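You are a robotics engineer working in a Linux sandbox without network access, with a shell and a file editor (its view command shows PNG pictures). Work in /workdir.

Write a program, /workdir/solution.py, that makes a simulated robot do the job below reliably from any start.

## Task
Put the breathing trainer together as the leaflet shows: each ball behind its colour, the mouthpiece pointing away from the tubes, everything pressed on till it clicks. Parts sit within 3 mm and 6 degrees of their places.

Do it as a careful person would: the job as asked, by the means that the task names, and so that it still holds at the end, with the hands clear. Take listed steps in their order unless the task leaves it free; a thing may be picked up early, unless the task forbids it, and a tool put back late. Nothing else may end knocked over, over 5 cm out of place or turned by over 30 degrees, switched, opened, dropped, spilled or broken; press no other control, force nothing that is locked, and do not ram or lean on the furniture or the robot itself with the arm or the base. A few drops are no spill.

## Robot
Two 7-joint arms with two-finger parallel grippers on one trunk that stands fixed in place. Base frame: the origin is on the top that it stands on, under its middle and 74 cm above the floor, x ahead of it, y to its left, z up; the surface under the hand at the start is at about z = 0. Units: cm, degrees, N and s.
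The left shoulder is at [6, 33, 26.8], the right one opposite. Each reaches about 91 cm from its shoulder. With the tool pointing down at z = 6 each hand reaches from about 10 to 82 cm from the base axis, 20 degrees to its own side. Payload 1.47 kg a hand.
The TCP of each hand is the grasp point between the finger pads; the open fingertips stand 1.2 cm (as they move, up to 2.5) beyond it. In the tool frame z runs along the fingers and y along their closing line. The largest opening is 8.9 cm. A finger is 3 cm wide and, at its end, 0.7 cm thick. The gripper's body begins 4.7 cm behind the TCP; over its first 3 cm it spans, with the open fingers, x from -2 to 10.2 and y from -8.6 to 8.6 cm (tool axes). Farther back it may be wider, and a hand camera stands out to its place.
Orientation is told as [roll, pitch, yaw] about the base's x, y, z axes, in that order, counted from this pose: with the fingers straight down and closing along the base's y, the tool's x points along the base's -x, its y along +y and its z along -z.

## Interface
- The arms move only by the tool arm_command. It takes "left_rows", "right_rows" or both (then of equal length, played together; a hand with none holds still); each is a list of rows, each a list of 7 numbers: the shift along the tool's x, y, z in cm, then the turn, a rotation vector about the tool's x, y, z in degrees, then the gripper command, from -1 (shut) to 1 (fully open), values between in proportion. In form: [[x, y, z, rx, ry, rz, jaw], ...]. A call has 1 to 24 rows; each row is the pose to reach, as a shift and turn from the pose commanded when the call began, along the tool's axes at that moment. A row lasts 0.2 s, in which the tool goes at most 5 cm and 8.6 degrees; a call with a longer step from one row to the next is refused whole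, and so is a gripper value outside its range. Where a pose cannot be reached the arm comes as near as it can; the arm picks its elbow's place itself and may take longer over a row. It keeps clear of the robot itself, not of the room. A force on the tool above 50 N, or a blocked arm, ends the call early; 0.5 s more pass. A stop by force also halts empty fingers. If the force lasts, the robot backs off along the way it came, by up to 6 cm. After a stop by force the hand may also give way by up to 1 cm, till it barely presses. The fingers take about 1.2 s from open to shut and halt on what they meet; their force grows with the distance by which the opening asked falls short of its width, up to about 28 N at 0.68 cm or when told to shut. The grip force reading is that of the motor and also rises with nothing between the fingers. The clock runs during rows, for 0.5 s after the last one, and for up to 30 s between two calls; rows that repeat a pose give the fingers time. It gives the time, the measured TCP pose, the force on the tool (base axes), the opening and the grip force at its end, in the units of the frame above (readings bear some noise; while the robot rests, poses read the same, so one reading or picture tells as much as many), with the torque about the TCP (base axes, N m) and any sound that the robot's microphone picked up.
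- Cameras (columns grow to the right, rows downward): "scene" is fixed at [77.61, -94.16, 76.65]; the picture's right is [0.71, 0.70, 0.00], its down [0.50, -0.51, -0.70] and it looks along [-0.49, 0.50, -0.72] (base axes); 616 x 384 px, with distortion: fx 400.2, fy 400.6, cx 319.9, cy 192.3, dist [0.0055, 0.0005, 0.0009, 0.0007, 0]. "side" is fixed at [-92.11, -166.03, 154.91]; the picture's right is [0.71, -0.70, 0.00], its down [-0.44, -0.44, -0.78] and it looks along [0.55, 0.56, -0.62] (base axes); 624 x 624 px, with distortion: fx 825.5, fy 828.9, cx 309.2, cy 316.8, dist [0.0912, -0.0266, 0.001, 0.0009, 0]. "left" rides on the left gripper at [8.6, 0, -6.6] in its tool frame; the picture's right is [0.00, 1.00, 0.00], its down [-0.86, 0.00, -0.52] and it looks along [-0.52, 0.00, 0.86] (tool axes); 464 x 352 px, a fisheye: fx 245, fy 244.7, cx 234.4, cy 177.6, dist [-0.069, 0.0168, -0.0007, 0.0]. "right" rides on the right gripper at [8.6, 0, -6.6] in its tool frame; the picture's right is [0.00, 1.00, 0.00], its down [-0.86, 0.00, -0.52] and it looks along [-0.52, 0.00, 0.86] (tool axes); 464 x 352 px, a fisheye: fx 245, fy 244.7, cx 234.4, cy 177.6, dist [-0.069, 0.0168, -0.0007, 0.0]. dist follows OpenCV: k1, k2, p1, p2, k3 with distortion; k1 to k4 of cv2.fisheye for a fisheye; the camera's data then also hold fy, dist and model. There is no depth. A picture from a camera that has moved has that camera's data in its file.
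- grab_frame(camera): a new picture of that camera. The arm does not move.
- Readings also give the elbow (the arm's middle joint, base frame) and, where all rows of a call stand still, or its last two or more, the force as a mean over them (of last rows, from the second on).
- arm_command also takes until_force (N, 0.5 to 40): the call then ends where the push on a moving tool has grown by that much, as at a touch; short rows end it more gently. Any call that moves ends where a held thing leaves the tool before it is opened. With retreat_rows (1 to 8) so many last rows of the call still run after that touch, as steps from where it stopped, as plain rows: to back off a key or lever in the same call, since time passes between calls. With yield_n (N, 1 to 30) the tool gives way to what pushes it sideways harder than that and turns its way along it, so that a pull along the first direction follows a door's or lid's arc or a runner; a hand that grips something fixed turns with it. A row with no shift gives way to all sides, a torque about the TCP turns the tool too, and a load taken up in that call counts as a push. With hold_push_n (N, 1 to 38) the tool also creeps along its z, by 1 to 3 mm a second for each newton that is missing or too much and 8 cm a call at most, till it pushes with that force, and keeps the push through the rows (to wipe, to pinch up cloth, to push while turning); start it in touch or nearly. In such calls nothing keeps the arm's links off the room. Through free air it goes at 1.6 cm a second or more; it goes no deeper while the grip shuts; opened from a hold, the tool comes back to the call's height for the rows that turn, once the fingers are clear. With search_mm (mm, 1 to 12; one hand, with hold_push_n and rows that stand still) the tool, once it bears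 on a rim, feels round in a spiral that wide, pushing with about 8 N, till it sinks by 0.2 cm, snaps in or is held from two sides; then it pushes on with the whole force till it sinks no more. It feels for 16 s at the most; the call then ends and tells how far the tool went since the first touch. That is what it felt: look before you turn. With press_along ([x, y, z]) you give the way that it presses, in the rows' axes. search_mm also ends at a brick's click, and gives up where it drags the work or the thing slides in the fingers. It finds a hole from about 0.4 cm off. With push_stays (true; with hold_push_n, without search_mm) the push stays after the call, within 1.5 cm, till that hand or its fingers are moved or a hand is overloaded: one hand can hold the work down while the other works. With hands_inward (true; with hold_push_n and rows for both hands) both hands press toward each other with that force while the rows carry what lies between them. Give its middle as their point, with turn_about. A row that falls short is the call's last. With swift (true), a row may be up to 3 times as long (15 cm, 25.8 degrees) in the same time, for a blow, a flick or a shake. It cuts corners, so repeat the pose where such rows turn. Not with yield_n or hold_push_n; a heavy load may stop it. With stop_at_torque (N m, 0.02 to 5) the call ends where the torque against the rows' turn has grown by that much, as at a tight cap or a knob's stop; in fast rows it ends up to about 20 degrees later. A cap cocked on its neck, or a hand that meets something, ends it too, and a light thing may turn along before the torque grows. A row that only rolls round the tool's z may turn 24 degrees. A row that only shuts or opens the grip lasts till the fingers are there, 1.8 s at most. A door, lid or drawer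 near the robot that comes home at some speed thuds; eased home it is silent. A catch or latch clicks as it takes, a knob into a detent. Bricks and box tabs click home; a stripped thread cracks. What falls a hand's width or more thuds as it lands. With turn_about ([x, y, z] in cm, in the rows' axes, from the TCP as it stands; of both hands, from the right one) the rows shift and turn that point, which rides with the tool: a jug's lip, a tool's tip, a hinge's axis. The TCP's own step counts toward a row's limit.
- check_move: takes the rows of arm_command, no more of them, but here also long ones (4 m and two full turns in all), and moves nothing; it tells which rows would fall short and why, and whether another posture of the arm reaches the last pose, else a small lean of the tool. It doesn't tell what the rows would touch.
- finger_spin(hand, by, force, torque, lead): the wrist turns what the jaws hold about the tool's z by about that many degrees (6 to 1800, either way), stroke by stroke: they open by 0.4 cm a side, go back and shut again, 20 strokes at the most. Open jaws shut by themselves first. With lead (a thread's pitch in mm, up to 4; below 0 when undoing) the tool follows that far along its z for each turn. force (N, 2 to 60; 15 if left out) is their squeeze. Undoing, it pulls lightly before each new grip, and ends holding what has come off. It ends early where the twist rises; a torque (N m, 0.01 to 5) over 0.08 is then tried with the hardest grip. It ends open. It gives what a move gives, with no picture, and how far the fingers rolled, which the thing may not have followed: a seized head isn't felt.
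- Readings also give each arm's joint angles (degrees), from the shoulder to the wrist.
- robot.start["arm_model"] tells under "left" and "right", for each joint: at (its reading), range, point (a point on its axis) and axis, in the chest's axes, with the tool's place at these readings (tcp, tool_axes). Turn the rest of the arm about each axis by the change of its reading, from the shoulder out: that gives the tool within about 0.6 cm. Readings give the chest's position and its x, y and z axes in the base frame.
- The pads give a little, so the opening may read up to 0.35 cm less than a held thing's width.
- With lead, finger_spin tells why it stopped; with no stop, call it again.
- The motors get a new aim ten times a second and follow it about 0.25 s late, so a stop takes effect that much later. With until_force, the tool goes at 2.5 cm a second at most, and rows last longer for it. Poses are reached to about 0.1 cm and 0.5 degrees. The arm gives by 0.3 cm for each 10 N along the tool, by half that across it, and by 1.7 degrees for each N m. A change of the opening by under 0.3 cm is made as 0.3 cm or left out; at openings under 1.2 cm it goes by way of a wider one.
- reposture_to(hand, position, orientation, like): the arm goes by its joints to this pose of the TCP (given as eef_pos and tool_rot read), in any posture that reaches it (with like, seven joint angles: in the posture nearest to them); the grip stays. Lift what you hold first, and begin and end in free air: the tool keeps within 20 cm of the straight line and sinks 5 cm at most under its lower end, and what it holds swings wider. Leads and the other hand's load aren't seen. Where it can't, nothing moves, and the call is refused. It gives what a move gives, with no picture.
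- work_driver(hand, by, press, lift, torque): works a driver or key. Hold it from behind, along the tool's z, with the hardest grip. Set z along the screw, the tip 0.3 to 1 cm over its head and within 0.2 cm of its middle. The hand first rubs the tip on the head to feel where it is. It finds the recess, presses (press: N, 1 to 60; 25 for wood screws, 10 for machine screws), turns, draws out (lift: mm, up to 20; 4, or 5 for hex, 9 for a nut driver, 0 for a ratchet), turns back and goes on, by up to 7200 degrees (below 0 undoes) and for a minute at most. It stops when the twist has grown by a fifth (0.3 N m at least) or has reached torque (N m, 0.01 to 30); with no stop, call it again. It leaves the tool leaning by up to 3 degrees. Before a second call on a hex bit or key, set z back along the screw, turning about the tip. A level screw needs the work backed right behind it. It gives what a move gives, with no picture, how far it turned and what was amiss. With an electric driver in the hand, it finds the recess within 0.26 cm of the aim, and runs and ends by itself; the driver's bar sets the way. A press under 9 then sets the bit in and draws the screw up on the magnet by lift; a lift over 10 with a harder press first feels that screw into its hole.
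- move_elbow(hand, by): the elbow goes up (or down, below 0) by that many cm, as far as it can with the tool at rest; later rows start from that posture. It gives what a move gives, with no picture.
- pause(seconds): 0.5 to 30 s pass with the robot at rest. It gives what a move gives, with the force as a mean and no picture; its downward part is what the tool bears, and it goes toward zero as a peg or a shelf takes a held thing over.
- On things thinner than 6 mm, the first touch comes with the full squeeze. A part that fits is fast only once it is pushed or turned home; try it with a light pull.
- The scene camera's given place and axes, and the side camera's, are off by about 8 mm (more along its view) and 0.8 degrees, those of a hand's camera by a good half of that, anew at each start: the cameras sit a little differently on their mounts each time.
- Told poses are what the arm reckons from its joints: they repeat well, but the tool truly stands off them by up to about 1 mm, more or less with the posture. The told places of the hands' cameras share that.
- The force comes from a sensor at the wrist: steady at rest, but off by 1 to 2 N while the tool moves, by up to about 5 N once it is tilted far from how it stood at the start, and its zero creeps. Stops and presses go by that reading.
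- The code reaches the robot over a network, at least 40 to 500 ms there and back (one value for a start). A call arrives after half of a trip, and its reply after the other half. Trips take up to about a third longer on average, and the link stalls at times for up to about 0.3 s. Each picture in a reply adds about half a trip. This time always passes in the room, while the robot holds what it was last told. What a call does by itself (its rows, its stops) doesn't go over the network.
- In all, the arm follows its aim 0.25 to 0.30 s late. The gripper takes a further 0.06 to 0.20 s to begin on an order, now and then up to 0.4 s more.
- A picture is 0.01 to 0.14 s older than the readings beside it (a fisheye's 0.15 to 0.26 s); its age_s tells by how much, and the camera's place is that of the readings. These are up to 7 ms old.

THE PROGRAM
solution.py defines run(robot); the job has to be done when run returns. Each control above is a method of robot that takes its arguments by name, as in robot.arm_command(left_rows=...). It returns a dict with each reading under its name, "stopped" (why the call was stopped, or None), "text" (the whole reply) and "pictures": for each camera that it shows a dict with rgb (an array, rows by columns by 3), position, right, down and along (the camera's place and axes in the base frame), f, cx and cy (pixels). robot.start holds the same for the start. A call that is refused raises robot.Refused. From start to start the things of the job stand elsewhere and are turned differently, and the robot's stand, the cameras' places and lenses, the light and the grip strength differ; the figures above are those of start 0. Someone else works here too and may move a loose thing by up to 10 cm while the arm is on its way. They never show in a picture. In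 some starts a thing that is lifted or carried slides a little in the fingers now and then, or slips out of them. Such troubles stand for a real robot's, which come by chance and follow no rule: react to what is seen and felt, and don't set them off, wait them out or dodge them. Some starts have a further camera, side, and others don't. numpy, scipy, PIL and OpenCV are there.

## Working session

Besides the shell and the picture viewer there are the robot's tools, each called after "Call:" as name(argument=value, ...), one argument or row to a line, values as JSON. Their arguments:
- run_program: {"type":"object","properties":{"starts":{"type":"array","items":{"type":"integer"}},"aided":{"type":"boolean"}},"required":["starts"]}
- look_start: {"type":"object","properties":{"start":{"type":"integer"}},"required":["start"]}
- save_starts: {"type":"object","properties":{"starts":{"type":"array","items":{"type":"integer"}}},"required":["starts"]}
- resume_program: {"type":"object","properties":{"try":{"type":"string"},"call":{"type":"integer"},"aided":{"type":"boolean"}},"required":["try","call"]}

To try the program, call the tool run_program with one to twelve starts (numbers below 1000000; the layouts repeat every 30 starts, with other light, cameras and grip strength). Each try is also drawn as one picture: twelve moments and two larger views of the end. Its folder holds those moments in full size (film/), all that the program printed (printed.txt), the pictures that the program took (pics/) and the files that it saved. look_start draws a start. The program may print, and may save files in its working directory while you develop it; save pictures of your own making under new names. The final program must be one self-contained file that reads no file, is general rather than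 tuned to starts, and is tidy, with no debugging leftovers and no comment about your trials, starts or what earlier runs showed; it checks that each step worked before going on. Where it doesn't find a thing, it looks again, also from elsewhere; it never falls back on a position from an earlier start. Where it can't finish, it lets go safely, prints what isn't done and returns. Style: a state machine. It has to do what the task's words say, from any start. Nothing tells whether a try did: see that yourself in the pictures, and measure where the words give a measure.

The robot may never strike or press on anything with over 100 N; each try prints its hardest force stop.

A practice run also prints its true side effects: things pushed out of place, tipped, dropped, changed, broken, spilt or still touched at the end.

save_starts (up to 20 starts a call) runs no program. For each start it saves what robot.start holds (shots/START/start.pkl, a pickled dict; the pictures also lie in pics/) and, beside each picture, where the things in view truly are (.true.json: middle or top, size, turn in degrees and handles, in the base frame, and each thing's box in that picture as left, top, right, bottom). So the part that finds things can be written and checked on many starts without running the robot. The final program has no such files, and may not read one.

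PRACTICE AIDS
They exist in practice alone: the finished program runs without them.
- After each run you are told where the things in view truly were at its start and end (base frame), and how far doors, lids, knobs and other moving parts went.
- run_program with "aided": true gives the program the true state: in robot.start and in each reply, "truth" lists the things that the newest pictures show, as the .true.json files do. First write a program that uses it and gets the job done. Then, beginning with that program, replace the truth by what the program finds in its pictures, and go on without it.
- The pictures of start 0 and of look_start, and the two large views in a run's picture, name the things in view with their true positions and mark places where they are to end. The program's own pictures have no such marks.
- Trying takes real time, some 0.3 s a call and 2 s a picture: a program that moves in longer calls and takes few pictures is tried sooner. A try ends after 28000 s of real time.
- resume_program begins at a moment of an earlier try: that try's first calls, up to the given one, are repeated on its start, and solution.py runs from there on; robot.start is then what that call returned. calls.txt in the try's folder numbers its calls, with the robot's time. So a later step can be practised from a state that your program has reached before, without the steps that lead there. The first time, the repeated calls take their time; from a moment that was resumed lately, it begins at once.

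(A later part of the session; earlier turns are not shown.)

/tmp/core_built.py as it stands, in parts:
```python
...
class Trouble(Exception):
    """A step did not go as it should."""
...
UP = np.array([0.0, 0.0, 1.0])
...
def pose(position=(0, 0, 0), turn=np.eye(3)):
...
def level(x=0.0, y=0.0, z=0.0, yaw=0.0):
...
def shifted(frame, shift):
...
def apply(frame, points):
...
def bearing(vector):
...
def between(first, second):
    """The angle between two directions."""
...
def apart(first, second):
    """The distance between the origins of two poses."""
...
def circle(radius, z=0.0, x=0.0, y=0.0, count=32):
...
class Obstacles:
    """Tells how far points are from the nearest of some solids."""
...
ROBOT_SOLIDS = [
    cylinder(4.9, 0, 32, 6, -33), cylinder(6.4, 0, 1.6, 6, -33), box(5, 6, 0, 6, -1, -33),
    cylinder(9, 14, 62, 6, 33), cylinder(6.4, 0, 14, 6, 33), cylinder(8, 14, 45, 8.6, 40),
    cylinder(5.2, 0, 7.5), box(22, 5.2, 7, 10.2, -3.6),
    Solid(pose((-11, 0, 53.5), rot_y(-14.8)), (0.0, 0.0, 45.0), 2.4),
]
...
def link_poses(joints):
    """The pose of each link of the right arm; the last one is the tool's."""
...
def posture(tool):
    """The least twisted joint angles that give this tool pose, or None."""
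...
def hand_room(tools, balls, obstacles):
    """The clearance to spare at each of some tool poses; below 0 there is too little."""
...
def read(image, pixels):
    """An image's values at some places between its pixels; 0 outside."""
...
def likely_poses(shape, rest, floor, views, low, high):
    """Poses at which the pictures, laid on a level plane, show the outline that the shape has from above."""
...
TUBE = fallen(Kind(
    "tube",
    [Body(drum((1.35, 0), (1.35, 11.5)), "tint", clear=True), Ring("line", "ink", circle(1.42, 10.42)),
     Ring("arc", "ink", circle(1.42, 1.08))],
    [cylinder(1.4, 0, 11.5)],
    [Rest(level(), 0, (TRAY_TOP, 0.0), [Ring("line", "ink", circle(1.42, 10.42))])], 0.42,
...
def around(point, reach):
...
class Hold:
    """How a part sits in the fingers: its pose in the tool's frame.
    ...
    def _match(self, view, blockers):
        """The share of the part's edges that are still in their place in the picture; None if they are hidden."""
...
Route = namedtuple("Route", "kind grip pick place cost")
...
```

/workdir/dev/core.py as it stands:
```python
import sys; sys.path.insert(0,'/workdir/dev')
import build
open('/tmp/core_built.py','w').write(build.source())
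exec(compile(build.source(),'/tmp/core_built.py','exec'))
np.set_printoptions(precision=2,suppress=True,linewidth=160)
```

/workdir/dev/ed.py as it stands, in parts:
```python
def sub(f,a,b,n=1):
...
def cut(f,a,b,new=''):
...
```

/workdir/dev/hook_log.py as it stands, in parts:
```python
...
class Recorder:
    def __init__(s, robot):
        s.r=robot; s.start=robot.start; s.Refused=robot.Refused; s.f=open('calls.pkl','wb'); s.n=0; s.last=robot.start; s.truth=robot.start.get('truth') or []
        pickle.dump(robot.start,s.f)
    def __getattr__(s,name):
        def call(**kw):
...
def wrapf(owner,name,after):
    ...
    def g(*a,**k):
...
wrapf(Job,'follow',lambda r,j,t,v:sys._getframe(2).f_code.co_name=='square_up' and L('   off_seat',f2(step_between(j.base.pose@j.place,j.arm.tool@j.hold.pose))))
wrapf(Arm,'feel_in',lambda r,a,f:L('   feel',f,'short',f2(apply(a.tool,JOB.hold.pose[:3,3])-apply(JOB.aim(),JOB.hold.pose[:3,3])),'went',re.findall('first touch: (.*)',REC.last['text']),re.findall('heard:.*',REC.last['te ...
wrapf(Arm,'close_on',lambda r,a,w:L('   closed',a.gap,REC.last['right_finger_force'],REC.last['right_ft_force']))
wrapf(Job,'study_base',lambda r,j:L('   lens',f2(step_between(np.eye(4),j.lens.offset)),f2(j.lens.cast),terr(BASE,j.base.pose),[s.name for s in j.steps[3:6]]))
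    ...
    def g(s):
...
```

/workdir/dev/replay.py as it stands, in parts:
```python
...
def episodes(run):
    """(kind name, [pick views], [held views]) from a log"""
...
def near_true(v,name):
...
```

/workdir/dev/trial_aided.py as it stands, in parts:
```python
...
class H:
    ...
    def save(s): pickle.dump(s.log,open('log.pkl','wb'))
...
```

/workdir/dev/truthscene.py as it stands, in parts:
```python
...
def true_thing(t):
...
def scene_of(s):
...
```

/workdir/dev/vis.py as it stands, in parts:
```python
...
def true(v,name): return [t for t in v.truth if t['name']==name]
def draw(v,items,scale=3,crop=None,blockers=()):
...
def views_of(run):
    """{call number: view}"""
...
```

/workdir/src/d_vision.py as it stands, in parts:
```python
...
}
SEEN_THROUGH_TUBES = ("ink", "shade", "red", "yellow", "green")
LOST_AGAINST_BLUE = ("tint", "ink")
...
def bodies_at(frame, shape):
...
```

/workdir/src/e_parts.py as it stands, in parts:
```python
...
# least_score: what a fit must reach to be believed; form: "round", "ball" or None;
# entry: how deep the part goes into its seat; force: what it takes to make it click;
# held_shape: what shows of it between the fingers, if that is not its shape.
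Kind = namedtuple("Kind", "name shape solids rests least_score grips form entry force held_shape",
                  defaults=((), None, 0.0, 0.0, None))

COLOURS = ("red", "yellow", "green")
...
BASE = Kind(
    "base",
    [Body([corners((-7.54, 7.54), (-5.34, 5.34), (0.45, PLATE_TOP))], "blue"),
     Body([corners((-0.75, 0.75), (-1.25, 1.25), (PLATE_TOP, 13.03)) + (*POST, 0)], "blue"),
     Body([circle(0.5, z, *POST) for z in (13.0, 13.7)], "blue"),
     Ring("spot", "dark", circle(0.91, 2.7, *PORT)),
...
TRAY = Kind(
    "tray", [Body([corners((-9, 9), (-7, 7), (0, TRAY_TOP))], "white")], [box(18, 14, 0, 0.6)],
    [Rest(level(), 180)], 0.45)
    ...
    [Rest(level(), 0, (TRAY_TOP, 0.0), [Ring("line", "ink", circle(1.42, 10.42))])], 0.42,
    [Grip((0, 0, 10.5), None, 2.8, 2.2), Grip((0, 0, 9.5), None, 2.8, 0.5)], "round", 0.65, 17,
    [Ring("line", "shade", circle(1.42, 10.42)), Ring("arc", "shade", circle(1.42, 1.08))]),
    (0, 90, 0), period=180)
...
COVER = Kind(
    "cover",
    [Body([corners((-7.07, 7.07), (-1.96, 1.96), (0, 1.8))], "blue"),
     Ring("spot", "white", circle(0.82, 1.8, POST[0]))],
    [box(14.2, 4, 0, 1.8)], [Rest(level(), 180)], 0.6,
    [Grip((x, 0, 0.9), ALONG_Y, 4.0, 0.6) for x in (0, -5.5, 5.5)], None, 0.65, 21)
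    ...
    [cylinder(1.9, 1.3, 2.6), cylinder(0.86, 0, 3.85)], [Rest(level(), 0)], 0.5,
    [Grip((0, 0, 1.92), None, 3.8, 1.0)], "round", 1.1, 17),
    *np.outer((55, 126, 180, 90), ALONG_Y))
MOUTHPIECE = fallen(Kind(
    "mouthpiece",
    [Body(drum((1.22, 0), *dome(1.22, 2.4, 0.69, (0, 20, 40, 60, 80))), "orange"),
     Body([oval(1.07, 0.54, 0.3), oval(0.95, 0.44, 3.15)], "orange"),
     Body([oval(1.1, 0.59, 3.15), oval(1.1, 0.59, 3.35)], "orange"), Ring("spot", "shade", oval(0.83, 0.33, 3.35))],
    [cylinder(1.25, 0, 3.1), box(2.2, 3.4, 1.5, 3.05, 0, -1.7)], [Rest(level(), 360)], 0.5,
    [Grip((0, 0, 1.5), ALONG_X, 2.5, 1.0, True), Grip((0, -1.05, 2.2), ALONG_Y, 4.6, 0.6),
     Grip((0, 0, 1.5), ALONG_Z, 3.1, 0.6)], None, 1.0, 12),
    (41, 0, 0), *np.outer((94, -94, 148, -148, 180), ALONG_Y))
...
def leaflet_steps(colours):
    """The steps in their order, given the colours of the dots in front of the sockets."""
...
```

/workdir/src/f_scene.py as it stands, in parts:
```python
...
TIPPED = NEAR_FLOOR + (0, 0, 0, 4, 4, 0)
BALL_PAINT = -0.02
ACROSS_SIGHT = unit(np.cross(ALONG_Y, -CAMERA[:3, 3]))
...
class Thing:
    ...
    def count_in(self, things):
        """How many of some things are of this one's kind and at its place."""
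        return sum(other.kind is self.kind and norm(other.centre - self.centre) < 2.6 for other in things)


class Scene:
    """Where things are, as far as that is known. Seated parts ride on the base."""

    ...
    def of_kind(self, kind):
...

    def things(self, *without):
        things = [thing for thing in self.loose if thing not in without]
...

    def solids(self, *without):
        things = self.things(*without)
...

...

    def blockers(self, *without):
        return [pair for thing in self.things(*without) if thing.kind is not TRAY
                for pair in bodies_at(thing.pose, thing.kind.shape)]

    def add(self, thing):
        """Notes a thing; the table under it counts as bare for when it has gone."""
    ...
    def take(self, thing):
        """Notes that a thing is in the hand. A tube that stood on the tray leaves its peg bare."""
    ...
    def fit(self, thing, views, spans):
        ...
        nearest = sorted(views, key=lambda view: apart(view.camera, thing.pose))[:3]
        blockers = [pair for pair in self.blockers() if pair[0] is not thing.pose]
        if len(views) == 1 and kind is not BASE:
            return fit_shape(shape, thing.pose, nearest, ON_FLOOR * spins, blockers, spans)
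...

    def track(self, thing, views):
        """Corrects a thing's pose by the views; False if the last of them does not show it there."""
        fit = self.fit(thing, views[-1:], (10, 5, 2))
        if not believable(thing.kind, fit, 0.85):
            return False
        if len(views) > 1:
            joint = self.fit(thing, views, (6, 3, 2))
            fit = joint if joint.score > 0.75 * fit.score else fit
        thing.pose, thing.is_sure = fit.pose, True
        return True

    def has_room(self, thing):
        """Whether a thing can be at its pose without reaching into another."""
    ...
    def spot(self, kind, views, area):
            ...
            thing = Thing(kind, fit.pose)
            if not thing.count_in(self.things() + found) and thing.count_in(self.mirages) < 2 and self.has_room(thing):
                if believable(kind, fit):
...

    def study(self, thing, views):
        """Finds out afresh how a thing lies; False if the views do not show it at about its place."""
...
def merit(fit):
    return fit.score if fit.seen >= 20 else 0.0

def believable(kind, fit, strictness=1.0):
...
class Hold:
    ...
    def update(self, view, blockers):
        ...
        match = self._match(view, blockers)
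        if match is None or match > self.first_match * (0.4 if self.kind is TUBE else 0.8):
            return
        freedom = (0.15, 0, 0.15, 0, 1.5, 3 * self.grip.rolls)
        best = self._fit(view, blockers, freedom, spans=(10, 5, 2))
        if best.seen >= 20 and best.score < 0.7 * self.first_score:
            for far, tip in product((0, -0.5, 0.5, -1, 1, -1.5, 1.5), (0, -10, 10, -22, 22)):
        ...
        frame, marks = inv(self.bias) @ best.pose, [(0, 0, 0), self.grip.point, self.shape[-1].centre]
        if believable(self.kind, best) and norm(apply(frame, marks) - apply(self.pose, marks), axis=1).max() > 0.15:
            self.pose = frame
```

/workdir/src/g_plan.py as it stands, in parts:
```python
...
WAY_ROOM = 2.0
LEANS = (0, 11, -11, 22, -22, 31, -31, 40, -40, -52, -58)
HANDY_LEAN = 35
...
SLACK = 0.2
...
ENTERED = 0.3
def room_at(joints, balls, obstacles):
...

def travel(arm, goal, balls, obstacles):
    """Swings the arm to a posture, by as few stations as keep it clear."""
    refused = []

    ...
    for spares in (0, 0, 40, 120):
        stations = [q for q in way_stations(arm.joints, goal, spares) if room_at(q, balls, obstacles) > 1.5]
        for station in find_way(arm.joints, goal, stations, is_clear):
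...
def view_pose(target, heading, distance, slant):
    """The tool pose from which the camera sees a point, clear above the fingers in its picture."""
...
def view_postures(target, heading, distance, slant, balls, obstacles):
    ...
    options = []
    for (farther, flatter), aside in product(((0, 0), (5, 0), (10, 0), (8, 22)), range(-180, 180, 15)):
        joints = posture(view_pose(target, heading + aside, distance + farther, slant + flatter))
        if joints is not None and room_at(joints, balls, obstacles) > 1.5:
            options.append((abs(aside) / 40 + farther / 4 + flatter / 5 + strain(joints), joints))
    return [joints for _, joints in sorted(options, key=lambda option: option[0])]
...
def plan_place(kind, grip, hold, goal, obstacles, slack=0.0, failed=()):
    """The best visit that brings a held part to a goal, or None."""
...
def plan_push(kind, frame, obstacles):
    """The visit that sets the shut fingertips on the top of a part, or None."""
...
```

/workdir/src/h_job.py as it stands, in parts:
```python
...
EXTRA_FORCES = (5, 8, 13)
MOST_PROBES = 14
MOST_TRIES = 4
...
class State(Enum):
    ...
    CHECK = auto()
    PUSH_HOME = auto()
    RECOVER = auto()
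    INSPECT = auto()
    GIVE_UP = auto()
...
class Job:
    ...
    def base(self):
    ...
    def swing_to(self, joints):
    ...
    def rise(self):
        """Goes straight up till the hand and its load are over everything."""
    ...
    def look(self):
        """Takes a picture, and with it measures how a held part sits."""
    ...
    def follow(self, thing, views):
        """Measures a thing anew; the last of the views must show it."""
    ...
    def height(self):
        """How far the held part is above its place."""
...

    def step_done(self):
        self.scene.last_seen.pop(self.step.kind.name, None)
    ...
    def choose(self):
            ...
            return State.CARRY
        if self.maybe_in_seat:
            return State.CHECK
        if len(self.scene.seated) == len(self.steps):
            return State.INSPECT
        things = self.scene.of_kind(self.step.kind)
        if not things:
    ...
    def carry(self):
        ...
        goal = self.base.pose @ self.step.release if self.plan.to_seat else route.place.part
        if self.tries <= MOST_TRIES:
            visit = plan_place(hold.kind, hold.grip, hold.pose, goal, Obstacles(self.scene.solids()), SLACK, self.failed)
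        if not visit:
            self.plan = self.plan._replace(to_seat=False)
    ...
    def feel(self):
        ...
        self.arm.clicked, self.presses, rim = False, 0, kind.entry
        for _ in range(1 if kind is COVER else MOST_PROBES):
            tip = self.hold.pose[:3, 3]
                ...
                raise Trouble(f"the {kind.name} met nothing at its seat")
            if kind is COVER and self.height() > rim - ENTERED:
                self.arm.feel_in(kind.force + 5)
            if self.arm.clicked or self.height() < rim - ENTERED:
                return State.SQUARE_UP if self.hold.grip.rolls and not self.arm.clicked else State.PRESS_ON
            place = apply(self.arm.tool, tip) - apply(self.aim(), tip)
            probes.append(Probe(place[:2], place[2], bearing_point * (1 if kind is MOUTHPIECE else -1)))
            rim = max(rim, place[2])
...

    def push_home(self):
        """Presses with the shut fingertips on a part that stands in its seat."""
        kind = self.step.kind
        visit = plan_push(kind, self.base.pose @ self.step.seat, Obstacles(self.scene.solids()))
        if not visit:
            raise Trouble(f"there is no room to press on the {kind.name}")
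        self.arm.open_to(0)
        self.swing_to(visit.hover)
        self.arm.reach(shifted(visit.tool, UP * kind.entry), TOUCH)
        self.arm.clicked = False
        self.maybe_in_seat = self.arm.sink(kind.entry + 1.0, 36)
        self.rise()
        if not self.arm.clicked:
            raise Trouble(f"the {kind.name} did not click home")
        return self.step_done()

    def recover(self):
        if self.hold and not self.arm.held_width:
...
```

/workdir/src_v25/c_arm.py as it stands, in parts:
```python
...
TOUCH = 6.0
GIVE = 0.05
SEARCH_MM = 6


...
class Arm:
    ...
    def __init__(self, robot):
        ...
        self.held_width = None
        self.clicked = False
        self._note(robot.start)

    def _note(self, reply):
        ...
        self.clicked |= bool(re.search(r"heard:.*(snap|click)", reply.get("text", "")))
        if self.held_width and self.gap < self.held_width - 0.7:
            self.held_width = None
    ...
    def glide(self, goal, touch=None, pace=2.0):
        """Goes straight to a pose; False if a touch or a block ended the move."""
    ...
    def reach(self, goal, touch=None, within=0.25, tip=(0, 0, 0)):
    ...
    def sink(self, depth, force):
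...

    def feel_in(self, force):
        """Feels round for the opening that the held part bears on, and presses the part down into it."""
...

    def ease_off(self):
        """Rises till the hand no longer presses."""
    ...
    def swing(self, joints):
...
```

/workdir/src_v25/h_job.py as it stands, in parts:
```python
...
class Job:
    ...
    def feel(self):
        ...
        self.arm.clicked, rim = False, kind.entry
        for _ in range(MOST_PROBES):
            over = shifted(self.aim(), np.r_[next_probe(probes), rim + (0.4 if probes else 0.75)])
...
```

```bash
cd /workdir && python3 - <<'E'
import glob,re
for d in sorted(glob.glob('runs/02[4-7]*')):
    L=open(d+'/log.txt').read().split('\n'); prev=''
    for i,l in enumerate(L):
        m=re.match(r"   plan \('([a-z ]+)', (\w+)",l)
        if m: cur=m[1]
        if l.startswith('   hold0'): first=l.split()[1]
        if l.startswith('   hold'):
            e=re.search(r'err (\[.*?\])(.*?)( n \d+)?$',l)
            if l.startswith('   hold (') and (cur=='tube' or 'SLID' in l and 'ball' not in cur):
                m=re.match(r'   hold (\(.*?\)) (\S+) saw (\[.*?\]) (SLID (\[.*?\]))?',l)
                print(d[5:].replace('start',''),cur[:4],first,m[1],m[2],'SLID '+m[5] if m[4] else 'kept '+m[3],'| was',prev,'| now',e and e[1]+e[2],e and e[3])
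            prev=e and e[1]
E
```

```text
024_66 cove 0.97/124 (1, 0.02) 0.97/99 SLID [0.01 -0.00 0.44 -0.00 0.47 0.00] | was [0.09 -0.08 0.01] | now [-0.01 -0.04 0.03] dyaw -0.2 tilt 0.3/1  n 270
024_66 mout 0.80/103 (1, 0.51) 0.96/104 SLID [0.01 -0.00 -0.01 0.07 -0.49 4.80] | was [0.08 0.03 -0.01] | now [0.02 -0.15 0.01] dyaw -0.2 tilt 0.6/1  n 343
024_66 mout 0.80/103 (1, 0.16) 0.84/98 SLID [-0.09 0.00 -0.04 0.02 3.15 0.00] | was [0.02 -0.14 0.03] | now [-0.10 -0.13 0.05] dyaw -0.0 tilt 2.9/3  n 355
024_69 mout 0.91/111 (36, 0.16) 0.55/118 SLID [0.09 -0.00 0.13 0.00 -3.79 0.28] | was [0.24 -0.06 0.04] | now [0.20 -0.01 0.12] dyaw 0.8 tilt 3.8/6  n 327
024_86 mout 0.76/121 (1, 0.2) 0.70/117 SLID [-0.07 -0.00 -0.08 -0.04 3.05 0.17] | was [-0.08 0.04 -0.02] | now [-0.13 0.05 -0.04] dyaw -1.4 tilt 3.2/4  n 411
024_87 mout 0.78/113 (1, 0.19) 0.75/119 SLID [0.08 -0.00 0.01 0.00 -2.50 0.17] | was [-0.11 0.16 0.04] | now [-0.06 0.14 0.11] dyaw -0.4 tilt 2.5/4  n 310
025_101 mout 0.83/108 (36, 0.15) 0.47/103 SLID [0.13 -0.00 0.05 -0.21 -11.03 -0.17] | was [0.07 -0.04 0.01] | now [0.14 -0.07 0.06] dyaw 1.0 tilt 11.1/12  n 376
025_101 mout 0.83/108 (36, 0.2) 0.23/120 SLID [-0.26 0.01 -0.85 -0.11 -5.94 0.05] | was [0.14 -0.07 0.06] | now [-0.05 -0.09 0.16] dyaw 1.0 tilt 17.0/16  n 380
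025_103 cove 1.00/132 (1, 0.11) 1.00/131 SLID [0.01 0.00 0.34 0.00 0.29 -0.00] | was [0.25 0.14 0.06] | now [0.21 0.17 0.05] dyaw 0.3 tilt 0.3/0  n 231
025_104 mout 0.71/118 (1, 0.19) 0.57/121 SLID [0.08 -0.00 0.09 -0.01 -3.85 -0.51] | was [0.14 -0.07 -0.05] | now [0.05 -0.08 0.07] dyaw -0.0 tilt 3.9/6  n 340
025_105 mout 0.95/104 (1, 0.09) 0.67/103 SLID [-0.00 0.00 0.09 0.02 -4.28 -0.12] | was [-0.10 -0.00 0.08] | now [-0.18 -0.08 0.09] dyaw -0.8 tilt 4.4/5  n 535
025_108 cove 1.00/130 (1, 0.03) 0.96/100 SLID [-0.01 0.00 0.42 -0.00 0.31 -0.00] | was [0.16 0.10 -0.03] | now [0.12 0.04 -0.08] dyaw 0.1 tilt 0.4/0  n 234
025_108 mout 0.86/119 (1, 0.43) 0.89/120 SLID [-0.03 0.00 0.05 0.09 -0.08 7.24] | was [0.09 -0.06 0.02] | now [0.09 0.08 0.01] dyaw 1.8 tilt 0.5/1  n 299
025_110 mout 0.81/130 (1, 0.08) 0.70/127 SLID [-0.07 0.00 -0.04 0.01 3.37 -0.11] | was [-0.06 -0.05 -0.04] | now [-0.13 -0.06 0.01] dyaw 1.6 tilt 3.6/4  n 320
026_112 mout 0.96/109 (36, 0.09) 0.65/98 SLID [-0.00 -0.00 0.08 -0.15 4.42 -0.23] | was [-0.13 0.04 0.00] | now [-0.08 0.08 0.11] dyaw -4.1 tilt 4.3/3  n 1063
026_113 cove 1.00/163 (1, 0.05) 0.99/130 SLID [0.01 -0.00 0.76 0.00 0.40 0.00] | was [-0.01 0.02 0.03] | now [-0.05 0.04 -0.01] dyaw -0.2 tilt 0.5/0  n 624
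026_114 cove 1.00/169 (1, 0.03) 0.98/133 SLID [0.00 0.00 0.85 -0.00 0.14 -0.00] | was [0.02 -0.04 0.00] | now [0.13 -0.24 -0.06] dyaw -0.3 tilt 0.2/0  n 430
026_114 mout 0.92/118 (36, 0.08) 0.64/117 SLID [-0.10 -0.00 -0.10 -0.02 4.15 -0.05] | was [0.00 -0.14 -0.01] | now [-0.04 -0.12 -0.06] dyaw -0.1 tilt 4.1/6  n 632
027_119 cove 0.97/167 (1, 0.08) 0.96/135 SLID [-0.00 0.00 0.54 -0.00 0.54 -0.00] | was [0.27 0.08 -0.03] | now [0.07 0.11 0.02] dyaw -0.0 tilt 0.4/0  n 244
027_119 mout 0.75/98 (1, 0.15) 0.73/98 SLID [0.02 -0.00 -0.01 1.46 -1.30 6.78] | was [0.10 0.23 -0.02] | now [0.12 0.20 -0.00] dyaw 1.3 tilt 1.6/2  n 437
027_120 tube 0.90/63 (1, 0.08) 0.88/62 SLID [-0.01 -0.00 -0.11 0.00 0.74 -0.01] | was [0.25 0.09 -0.01] | now [0.30 0.05 -0.07] tilt 0.8/1  n 107
027_120 mout 0.86/110 (1, 0.11) 0.65/104 SLID [-0.07 0.00 -0.07 0.00 1.10 -0.73] | was [0.01 -0.07 -0.04] | now [0.02 -0.13 -0.05] dyaw 0.2 tilt 1.2/3  n 418
027_123 filt 0.92/149 (1, 0.05) 0.90/147 SLID [0.14 0.00 0.11 0.00 -1.62 0.01] | was [0.17 -0.14 0.02] | now [0.07 -0.09 0.04] tilt 1.5/2  n 294
027_125 cove 1.00/160 (1, 0.08) 0.98/124 SLID [-0.03 0.00 0.53 0.00 0.29 -0.00] | was [0.17 0.05 0.03] | now [0.13 0.03 -0.00] dyaw 0.6 tilt 0.2/0  n 259
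027_143 tube 0.96/70 (1, 0.16) 0.85/67 kept [0.10 0.00 0.02 0.00 -0.26 0.00] | was [-0.14 0.03 -0.00] | now [-0.20 -0.10 -0.00] tilt 0.2/0  n 121
027_143 tube 0.96/70 (36, 0.12) 0.61/63 SLID [-0.18 0.00 0.24 0.00 -2.32 0.01] | was [-0.20 -0.10 -0.00] | now [-0.51 -0.11 0.22] tilt 1.9/0  n 124
027_143 mout 0.34/101 (1, 0.11) 0.97/87 SLID [0.04 0.00 0.11 0.00 1.45 0.00] | was [-0.04 -0.01 -0.02] | now [-0.02 0.04 0.11] tilt 94.2/95  n 485
027_143 mout 0.34/101 (1, 0.14) 0.55/86 SLID [0.01 -0.00 0.13 -0.00 1.05 -0.00] | was [-0.02 0.04 0.11] | now [0.04 -0.01 -0.08] dyaw -3.8 tilt 1.2/0  n 489
027_143 mout 0.66/79 (1, 0.47) 0.77/60 SLID [-0.01 0.00 -0.08 1.15 1.19 -5.72] | was [-0.06 0.01 -0.01] | now [-0.03 -0.08 -0.03] dyaw -2.6 tilt 8.9/9  n 570
027_143 mout 0.72/78 (1, 0.45) 0.83/63 SLID [-0.03 0.00 0.00 -0.77 -0.05 3.89] | was [-0.04 -0.01 -0.01] | now [0.01 0.05 0.06] dyaw 0.8 tilt 10.4/10  n 632
027_143 mout 0.72/78 (1, 0.5) 0.54/59 SLID [0.04 -0.00 -0.06 -0.69 -0.19 3.45] | was [0.04 0.05 0.05] | now [0.08 -0.01 -0.01] dyaw -2.7 tilt 10.5/10  n 643
027_143 mout 0.72/78 (1, 0.5) 0.93/23 SLID [0.01 -0.00 0.04 0.64 0.00 -3.14] | was [-0.04 -0.02 0.03] | now [-0.00 0.08 0.03] dyaw 0.6 tilt 0.5/1  n 649
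027_143 mout 0.72/78 (1, 0.36) 0.90/61 SLID [-0.11 0.00 -0.02 -0.55 0.69 2.77] | was [0.19 0.10 0.01] | now [-0.09 0.06 -0.01] dyaw 0.3 tilt 0.7/1  n 667
027_143 mout 0.72/78 (1, 0.52) 0.52/58 SLID [-0.08 0.00 0.08 -1.45 0.13 7.63] | was [0.14 -0.00 -0.01] | now [0.09 -0.10 0.02] dyaw -3.5 tilt 9.5/7  n 683
027_143 mout 0.72/78 (1, 0.53) 0.89/57 SLID [-0.05 0.00 0.04 1.02 0.73 -5.35] | was [-0.03 -0.06 -0.00] | now [-0.02 0.00 0.06] dyaw 1.3 tilt 9.1/8  n 695
027_143 mout 0.72/78 (1, 0.53) 0.56/57 SLID [0.00 -0.00 -0.01 -1.56 -0.20 8.90] | was [-0.01 -0.02 0.06] | now [0.11 -0.09 0.00] dyaw -6.8 tilt 9.1/7  n 704
027_143 mout 0.72/78 (1, 0.58) 0.60/58 SLID [-0.00 0.00 -0.00 0.48 0.04 -2.68] | was [0.11 -0.09 0.00] | now [0.10 -0.04 0.00] dyaw -4.1 tilt 9.1/7  n 706
027_143 mout 0.72/78 (1, 0.34) 0.94/56 SLID [-0.05 -0.00 0.12 0.97 1.41 -5.38] | was [0.10 -0.04 0.00] | now [-0.09 0.09 0.07] dyaw 1.4 tilt 1.4/6  n 709
027_143 mout 0.74/76 (1, 0.44) 0.90/60 SLID [-0.02 -0.00 -0.06 1.02 0.65 -5.31] | was [-0.02 0.07 -0.04] | now [-0.03 0.03 -0.00] dyaw -1.1 tilt 0.8/1  n 735
027_143 mout 0.74/76 (1, 0.59) 0.69/58 SLID [0.03 -0.00 -0.07 0.57 -0.10 -3.16] | was [0.03 -0.08 0.04] | now [0.13 0.05 -0.12] dyaw 1.9 tilt 9.3/9  n 793
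```

```bash
cd /workdir/dev && cat > /tmp/x.py <<'E'
import sys; sys.path.insert(0,'/workdir/dev')
from replay import *
from PIL import Image
run='027_start143'; E=episodes(run); name,P,H=[e for e in E if e[0]=='tube'][1]
ims=[]
t=near_true(P[1],'tube'); F=level(*t['centre'][:2],0.65); hold=inv(H[0].tool)@F
route=Route(TUBE,TUBE.grips[0],None,None,0); hold=shifted(hold, apply(hold, route.grip.point) * (0, -1, 0))
h=Hold(route,hold,H[0],[])
for v in H[:4]:
    print(v.n,v.gap,h._match(v,[]))
    im=draw(v,[(h.shape,v.tool@h.bias@h.pose)],scale=4); ims.append(im[250:1150,680:1180])
Image.fromarray(np.hstack(ims)).resize((1600,720)).save('/tmp/a.png')
E
python3 /tmp/x.py
```

```text
115 2.76 0.9245283018867925
118 2.76 0.8301886792452831
121 2.73 0.1568627450980392
124 2.73 0.13725490196078433
```

View /tmp/a.png

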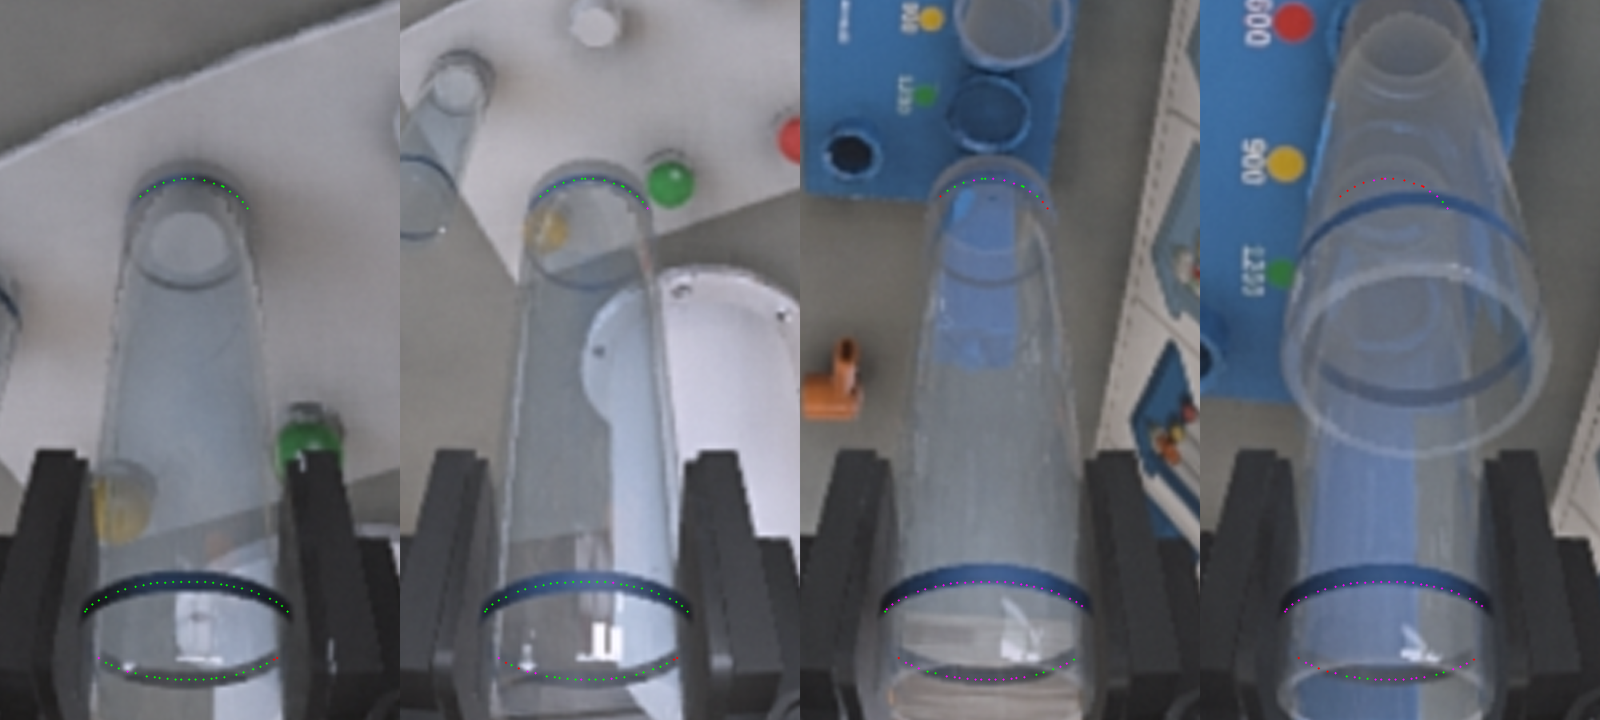

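```bash
cd /workdir/dev && cat > /tmp/e.py <<'E'
import sys; sys.path.insert(0,'/workdir/dev')
from ed import *
# held tube
sub('d_vision.py','SEEN_THROUGH_TUBES = ("ink", "shade", "red", "yellow", "green")','SEEN_THROUGH_TUBES = ("ink", "red", "yellow", "green")')
sub('f_scene.py','''        if match is None or match > self.first_match * (0.4 if self.kind is TUBE else 0.8):
            return
''','''        if match is None or match > self.first_match * (0.4 if self.kind is TUBE else 0.8):
            return
        least_slide = 0.15 if match > self.first_match * 0.4 else 0.05
''')
sub('f_scene.py','''        if believable(self.kind, best) and norm(apply(frame, marks) - apply(self.pose, marks), axis=1).max() > 0.15:
''','''        slide = norm(apply(frame, marks) - apply(self.pose, marks), axis=1).max()
        if believable(self.kind, best) and slide > least_slide:
''')
# a view that cannot show a thing tells nothing
cut('f_scene.py','    def track(self','    def has_room','''    def track(self, thing, views):
        """Corrects a thing's pose by the views; False if the last of them should show it there and does not."""
        fit = self.fit(thing, views[-1:], (10, 5, 2))
        if not believable(thing.kind, fit, 0.85):
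            return fit.seen < LEAST_SEEN and thing.is_sure
        if len(views) > 1:
            joint = self.fit(thing, views, (6, 3, 2))
            fit = joint if joint.score > 0.75 * fit.score else fit
        thing.pose, thing.is_sure = fit.pose, True
        return True

''')
sub('f_scene.py','fit.score if fit.seen >= 20 else','fit.score if fit.seen >= LEAST_SEEN else')
sub('f_scene.py','if best.seen >= 20 and','if best.seen >= LEAST_SEEN and')
sub('f_scene.py','BALL_PAINT =','LEAST_SEEN = 20\nBALL_PAINT =')
# seated parts ride on any guess of the base
cut('f_scene.py','    def things(self','    def solids(self','''    def riders(self, thing):
        return [Thing(step.kind, thing.pose @ step.seat) for step in self.seated if thing.kind is BASE]

    def things(self, *without):
        return [one for thing in self.loose if thing not in without for one in (thing, *self.riders(thing))]

''')
sub('f_scene.py','''        blockers = [pair for pair in self.blockers() if pair[0] is not thing.pose]
''','''        blockers = bodies_of(self.things(thing) + self.riders(thing))
''')
cut('f_scene.py','    def blockers(self','    def add(self','''    def blockers(self, *without):
        return bodies_of(self.things(*without))

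''')
sub('f_scene.py','class Scene:','''def bodies_of(things):
    return [pair for thing in things if thing.kind is not TRAY for pair in bodies_at(thing.pose, thing.kind.shape)]


class Scene:''')
# mirages also keep weaker fits of the same place out
cut('f_scene.py','            if not thing.count_in(self.things() + found) and','    def study(self','''            if not thing.count_in(self.things() + found) and self.has_room(thing):
                if believable(kind, fit):
                    found.append(thing)
                elif believable(kind, fit, 0.6) and kind is not TUBE:
                    self.last_seen.setdefault(kind.name, thing.centre)
        return [thing for thing in found if thing.count_in(self.mirages) < 2]

''')
sub('f_scene.py','norm(other.centre - self.centre) < 2.6','norm(other.centre - self.centre) < 3.3')
# views from farther off
sub('g_plan.py','''    for (farther, flatter), aside in product(((0, 0), (5, 0), (10, 0), (8, 22)), range(-180, 180, 15)):
        joints = posture(view_pose(target, heading + aside, distance + farther, slant + flatter))
        if joints is not None and room_at(joints, balls, obstacles) > 1.5:
''','''    for (farther, flatter), aside in product(VIEW_CHANGES, range(-180, 180, 15)):
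        joints = posture(view_pose(target, heading + aside, distance + farther, slant + flatter))
        if joints is not None and room_at(joints, balls, obstacles) > WAY_ROOM:
''')
sub('g_plan.py','LEANS = (0,','VIEW_CHANGES = ((0, 0), (5, 0), (10, 0), (16, 0), (8, 22), (16, 22))\nLEANS = (0,')
# stand off from the robot's own body for swings
sub('g_plan.py','''def travel(arm, goal, balls, obstacles):
    """Swings the arm to a posture, by as few stations as keep it clear."""
''','''def stood_off(tool, balls):
    """The nearest pose at this height with the room to the robot's own body that it needs for a swing."""
    for far in range(6):
        tools = [shifted(tool, step) for step in circle(far, count=12)]
        room = hand_room(tools, balls, Obstacles(ROBOT_SOLIDS))
        if room.max() > WAY_ROOM and posture(tools[room.argmax()]) is not None:
            return tools[room.argmax()]
    return tool


def travel(arm, goal, balls, obstacles):
    """Takes the arm to a posture. Close to the robot's own body the hand goes in straight lines."""
    tool = link_poses(goal)[7]
    leaving, arriving = stood_off(arm.tool, balls), stood_off(tool, balls)
    if apart(leaving, arm.tool):
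        arm.glide(leaving, TOUCH)
    swing_over(arm, posture(arriving) if apart(arriving, tool) else goal, balls, obstacles)
    if apart(arriving, tool):
        arm.glide(tool, TOUCH)


def swing_over(arm, goal, balls, obstacles):
    """Swings the arm to a posture, by as few stations as keep it clear."""
''')
sub('g_plan.py','if room_at(q, balls, obstacles) > 1.5]','if room_at(q, balls, obstacles) > WAY_ROOM]')
# no spiral search
cut('c_arm.py','    def feel_in(self','    def ease_off')
sub('c_arm.py','SEARCH_MM = 6\n','')
sub('h_job.py','for _ in range(1 if kind is COVER else MOST_PROBES):','for _ in range(MOST_PROBES):')
sub('h_job.py','''            if kind is COVER and self.height() > rim - ENTERED:
                self.arm.feel_in(kind.force + 5)
''','''            if self.arm.popped:
                raise Trouble("a part has come loose")
''')
sub('h_job.py','bearing_point * (1 if kind is MOUTHPIECE else -1)','bearing_point * kind.hint')
sub('e_parts.py','''# entry: how deep the part goes into its seat; force: what it takes to make it click;
# held_shape: what shows of it between the fingers, if that is not its shape.
Kind = namedtuple("Kind", "name shape solids rests least_score grips form entry force held_shape",
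                  defaults=((), None, 0.0, 0.0, None))''','''# entry: how deep the part goes into its seat; force: what it takes to make it click;
# hint: whether a part that bears on its seat's rim must go toward that point (1) or away from it (-1);
# held_shape: what shows of it between the fingers, if that is not its shape.
Kind = namedtuple("Kind", "name shape solids rests least_score grips form entry force hint held_shape",
                  defaults=((), None, 0.0, 0.0, 0, None))''')
sub('e_parts.py','"round", 0.65, 17,\n','"round", 0.65, 17, -1,\n')
sub('e_parts.py','"round", 1.1, 17)','"round", 1.1, 17, -1)')
sub('e_parts.py','None, 1.0, 12)','None, 1.0, 12, 1)')
# parts that come loose
sub('c_arm.py','''        self.clicked = False
''','''        self.clicked = False
        self.popped = False
''')
sub('c_arm.py','''        if self.held_width and self.gap''','''        self.popped |= bool(re.search(r"heard:.*pop", reply.get("text", "")))
        if self.held_width and self.gap''')
sub('h_job.py','''    PUSH_HOME = auto()
''','''    PUSH_HOME = auto()
    REFASTEN = auto()
''')
sub('h_job.py','''        if self.maybe_in_seat:
            return State.CHECK
''','''        if self.maybe_in_seat:
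            return State.CHECK
        if self.arm.popped:
            return State.REFASTEN
''')
sub('h_job.py','''        if self.tries <= MOST_TRIES:
            visit = plan_place(hold.kind, hold.grip, hold.pose, goal, Obstacles(self.scene.solids()), SLACK, self.failed)
''','''        if self.tries <= MOST_TRIES and not self.arm.popped:
            obstacles = Obstacles(self.scene.solids())
            visit = plan_place(hold.kind, hold.grip, hold.pose, goal, obstacles, SLACK, self.failed)
''')
cut('h_job.py','    def push_home(self):','    def recover(self):','''    def push_home(self):
        """Presses on a part that stands in its seat."""
        self.maybe_in_seat = self.push_on(self.step)
        if not self.arm.clicked:
            raise Trouble(f"the {self.step.kind.name} did not click home")
        return self.step_done()

    def refasten(self):
        """Presses once more on each seated part that can be got at, since one of them has come loose."""
        for step in self.scene.seated:
            if step.kind.force:
                self.push_on(step)
        self.arm.popped = False
        return State.CHOOSE

''')
sub('h_job.py','''    def step_done(self):''','''    def push_on(self, step):
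        """Presses with the shut fingertips on the part in a step's seat; False if they did not meet it."""
        kind, self.arm.clicked = step.kind, False
        visit = plan_push(kind, self.base.pose @ step.seat, Obstacles(self.scene.solids()))
        if not visit:
            return False
        place = inv(self.base.pose) @ visit.tool
        self.arm.open_to(0)
        self.swing_to(visit.hover)
        self.follow(self.base, [self.look()])
        self.arm.reach(shifted(self.base.pose @ place, UP * kind.entry), TOUCH)
        met = self.arm.sink(kind.entry + 1.0, kind.force + EXTRA_FORCES[-1])
        self.rise()
        return met

    def step_done(self):''')
cut('dev/hook_log.py',"wrapf(Arm,'feel_in'","wrapf(Arm,'close_on'")
sub('dev/hook_log.py',"            s.last=r\n","            s.last=r\n            if 'pop' in ''.join(re.findall('heard:.*',r.get('text',''))): L('   !! POP | call',s.n)\n")
E
python3 /tmp/e.py && python3 build.py log && python3 - <<'E'
from truthscene import *
sc=scene_of(4); steps=leaflet_steps(COLOURS); b=sc.of_kind(BASE)[0]
for n in (1,2,3,7,8,9):
    while len(sc.seated)<n: st=steps[len(sc.seated)]; sc.take(sc.of_kind(st.kind)[0]); sc.seated.append(st)
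    out=[]
    for st in sc.seated:
        if st.kind.force:
            v=plan_push(st.kind,b.pose@st.seat,Obstacles(sc.solids())); out.append((st.kind.name,v and round(between(v.tool[:3,2],-UP))))
    print(n,out)
E
```

```text
Traceback (most recent call last):
  File "<stdin>", line 8, in <module>
  File "/tmp/core_built.py", line 1006, in solids
    return ROBOT_SOLIDS + self.stands + pegs + [
           ~~~~~~~~~~~~~^~~~~~~~~~~~~
TypeError: can only concatenate list (not "NoneType") to list
```

```bash
cd /workdir/dev && python3 - <<'E'
from truthscene import *
sc=scene_of(3); steps=leaflet_steps(COLOURS); b=sc.of_kind(BASE)[0]
for n in (1,2,3,7,8,9):
    while len(sc.seated)<n: st=steps[len(sc.seated)]; sc.take(sc.of_kind(st.kind)[0]); sc.seated.append(st)
    out=[]
    for st in sc.seated:
        if st.kind.force:
            v=plan_push(st.kind,b.pose@st.seat,Obstacles(sc.solids())); out.append((st.kind.name,v and round(between(v.tool[:3,2],-UP))))
    print(n,out)
E
cat > /tmp/x.py <<'E'
import sys; sys.path.insert(0,'/workdir/dev')
from replay import *
run='027_start143'; V=views_of(run)
for ns in ((522,525),(528,531),(543,546),(549,552)):
    vs=[V[n] for n in ns]; t=true(vs[0],'trainer base')[0]
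    sc=Scene(); sc.seated=leaflet_steps(COLOURS)[:8]
    G=likely_poses(BASE.shape,BASE.rests[0],0,vs,*around(np.array(t['centre']),16))
    print(ns,t['centre'],t['yaw'],[(np.round(g[:2,3],1).tolist(),round(bearing(g[:3,0]))) for g in G[::2]])
    print('   ',[round(sc.fit(Thing(BASE,g),vs,(6,4,2)).score,2) for g in G], round(sc.fit(true_thing(t),vs,(6,4,2)).score,2),[round(sc.fit(Thing(BASE,g),vs,(16,10,6,4,2)).score,2) for g in G])
E
python3 /tmp/x.py
```

```text
1 [('tube', 0)]
2 [('tube', 0), ('tube', 0)]
3 [('tube', 0), ('tube', 0), ('tube', 0)]
7 [('tube', None), ('tube', None), ('tube', None), ('cover', 0)]
8 [('tube', None), ('tube', None), ('tube', None), ('cover', 0), ('filter', 0)]
9 [('tube', None), ('tube', None), ('tube', None), ('cover', 0), ('filter', None), ('mouthpiece', 0)]
(522, 525) [39.0, -36.0, 6.9] -90.0 [([39.5, -35.9], 90), ([38.8, -30.6], 100), ([37.0, -38.3], 10), ([44.0, -38.7], 170)]
    [np.float64(0.19), np.float64(0.92), np.float64(0.06), np.float64(0.41), np.float64(0.22), np.float64(0.16), np.float64(0.07), np.float64(0.05)] 0.96 [np.float64(0.19), np.float64(0.93), np.float64(0.1), np.float64(0.44), np.float64(0.23), np.float64(0.15), np.float64(0.1), np.float64(0.1)]
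(528, 531) [39.0, -36.0, 6.9] -90.0 [([38.4, -35.9], 90), ([48.2, -36.6], 90), ([50.7, -38.7], 60), ([51.0, -34.8], 20)]
    [np.float64(0.75), np.float64(0.99), np.float64(0.15), np.float64(0.08), np.float64(0.06), np.float64(0.05), np.float64(0.04), np.float64(0.06)] 0.98 [np.float64(0.74), np.float64(0.99), np.float64(0.12), np.float64(0.09), np.float64(0.1), np.float64(0.04), np.float64(0.06), np.float64(0.06)]
(543, 546) [39.0, -36.0, 6.9] -90.0 [([39.1, -35.9], 90), ([44.0, -38.7], 170), ([36.0, -33.4], 0), ([45.8, -36.2], 90)]
    [np.float64(0.19), np.float64(0.99), np.float64(0.05), np.float64(0.05), np.float64(0.19), np.float64(0.1), np.float64(0.1), np.float64(0.17)] 0.99 [np.float64(0.19), np.float64(0.99), np.float64(0.09), np.float64(0.11), np.float64(0.2), np.float64(0.15), np.float64(0.1), np.float64(0.16)]
(549, 552) [39.0, -36.0, 6.9] -90.0 [([38.4, -35.9], 90), ([48.2, -36.6], 90), ([51.0, -34.8], 20), ([40.9, -38.0], 0)]
    [np.float64(0.76), np.float64(0.99), np.float64(0.12), np.float64(0.06), np.float64(0.05), np.float64(0.06), np.float64(0.16), np.float64(0.19)] 0.98 [np.float64(0.76), np.float64(0.99), np.float64(0.11), np.float64(0.08), np.float64(0.05), np.float64(0.06), np.float64(0.16), np.float64(0.14)]
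```

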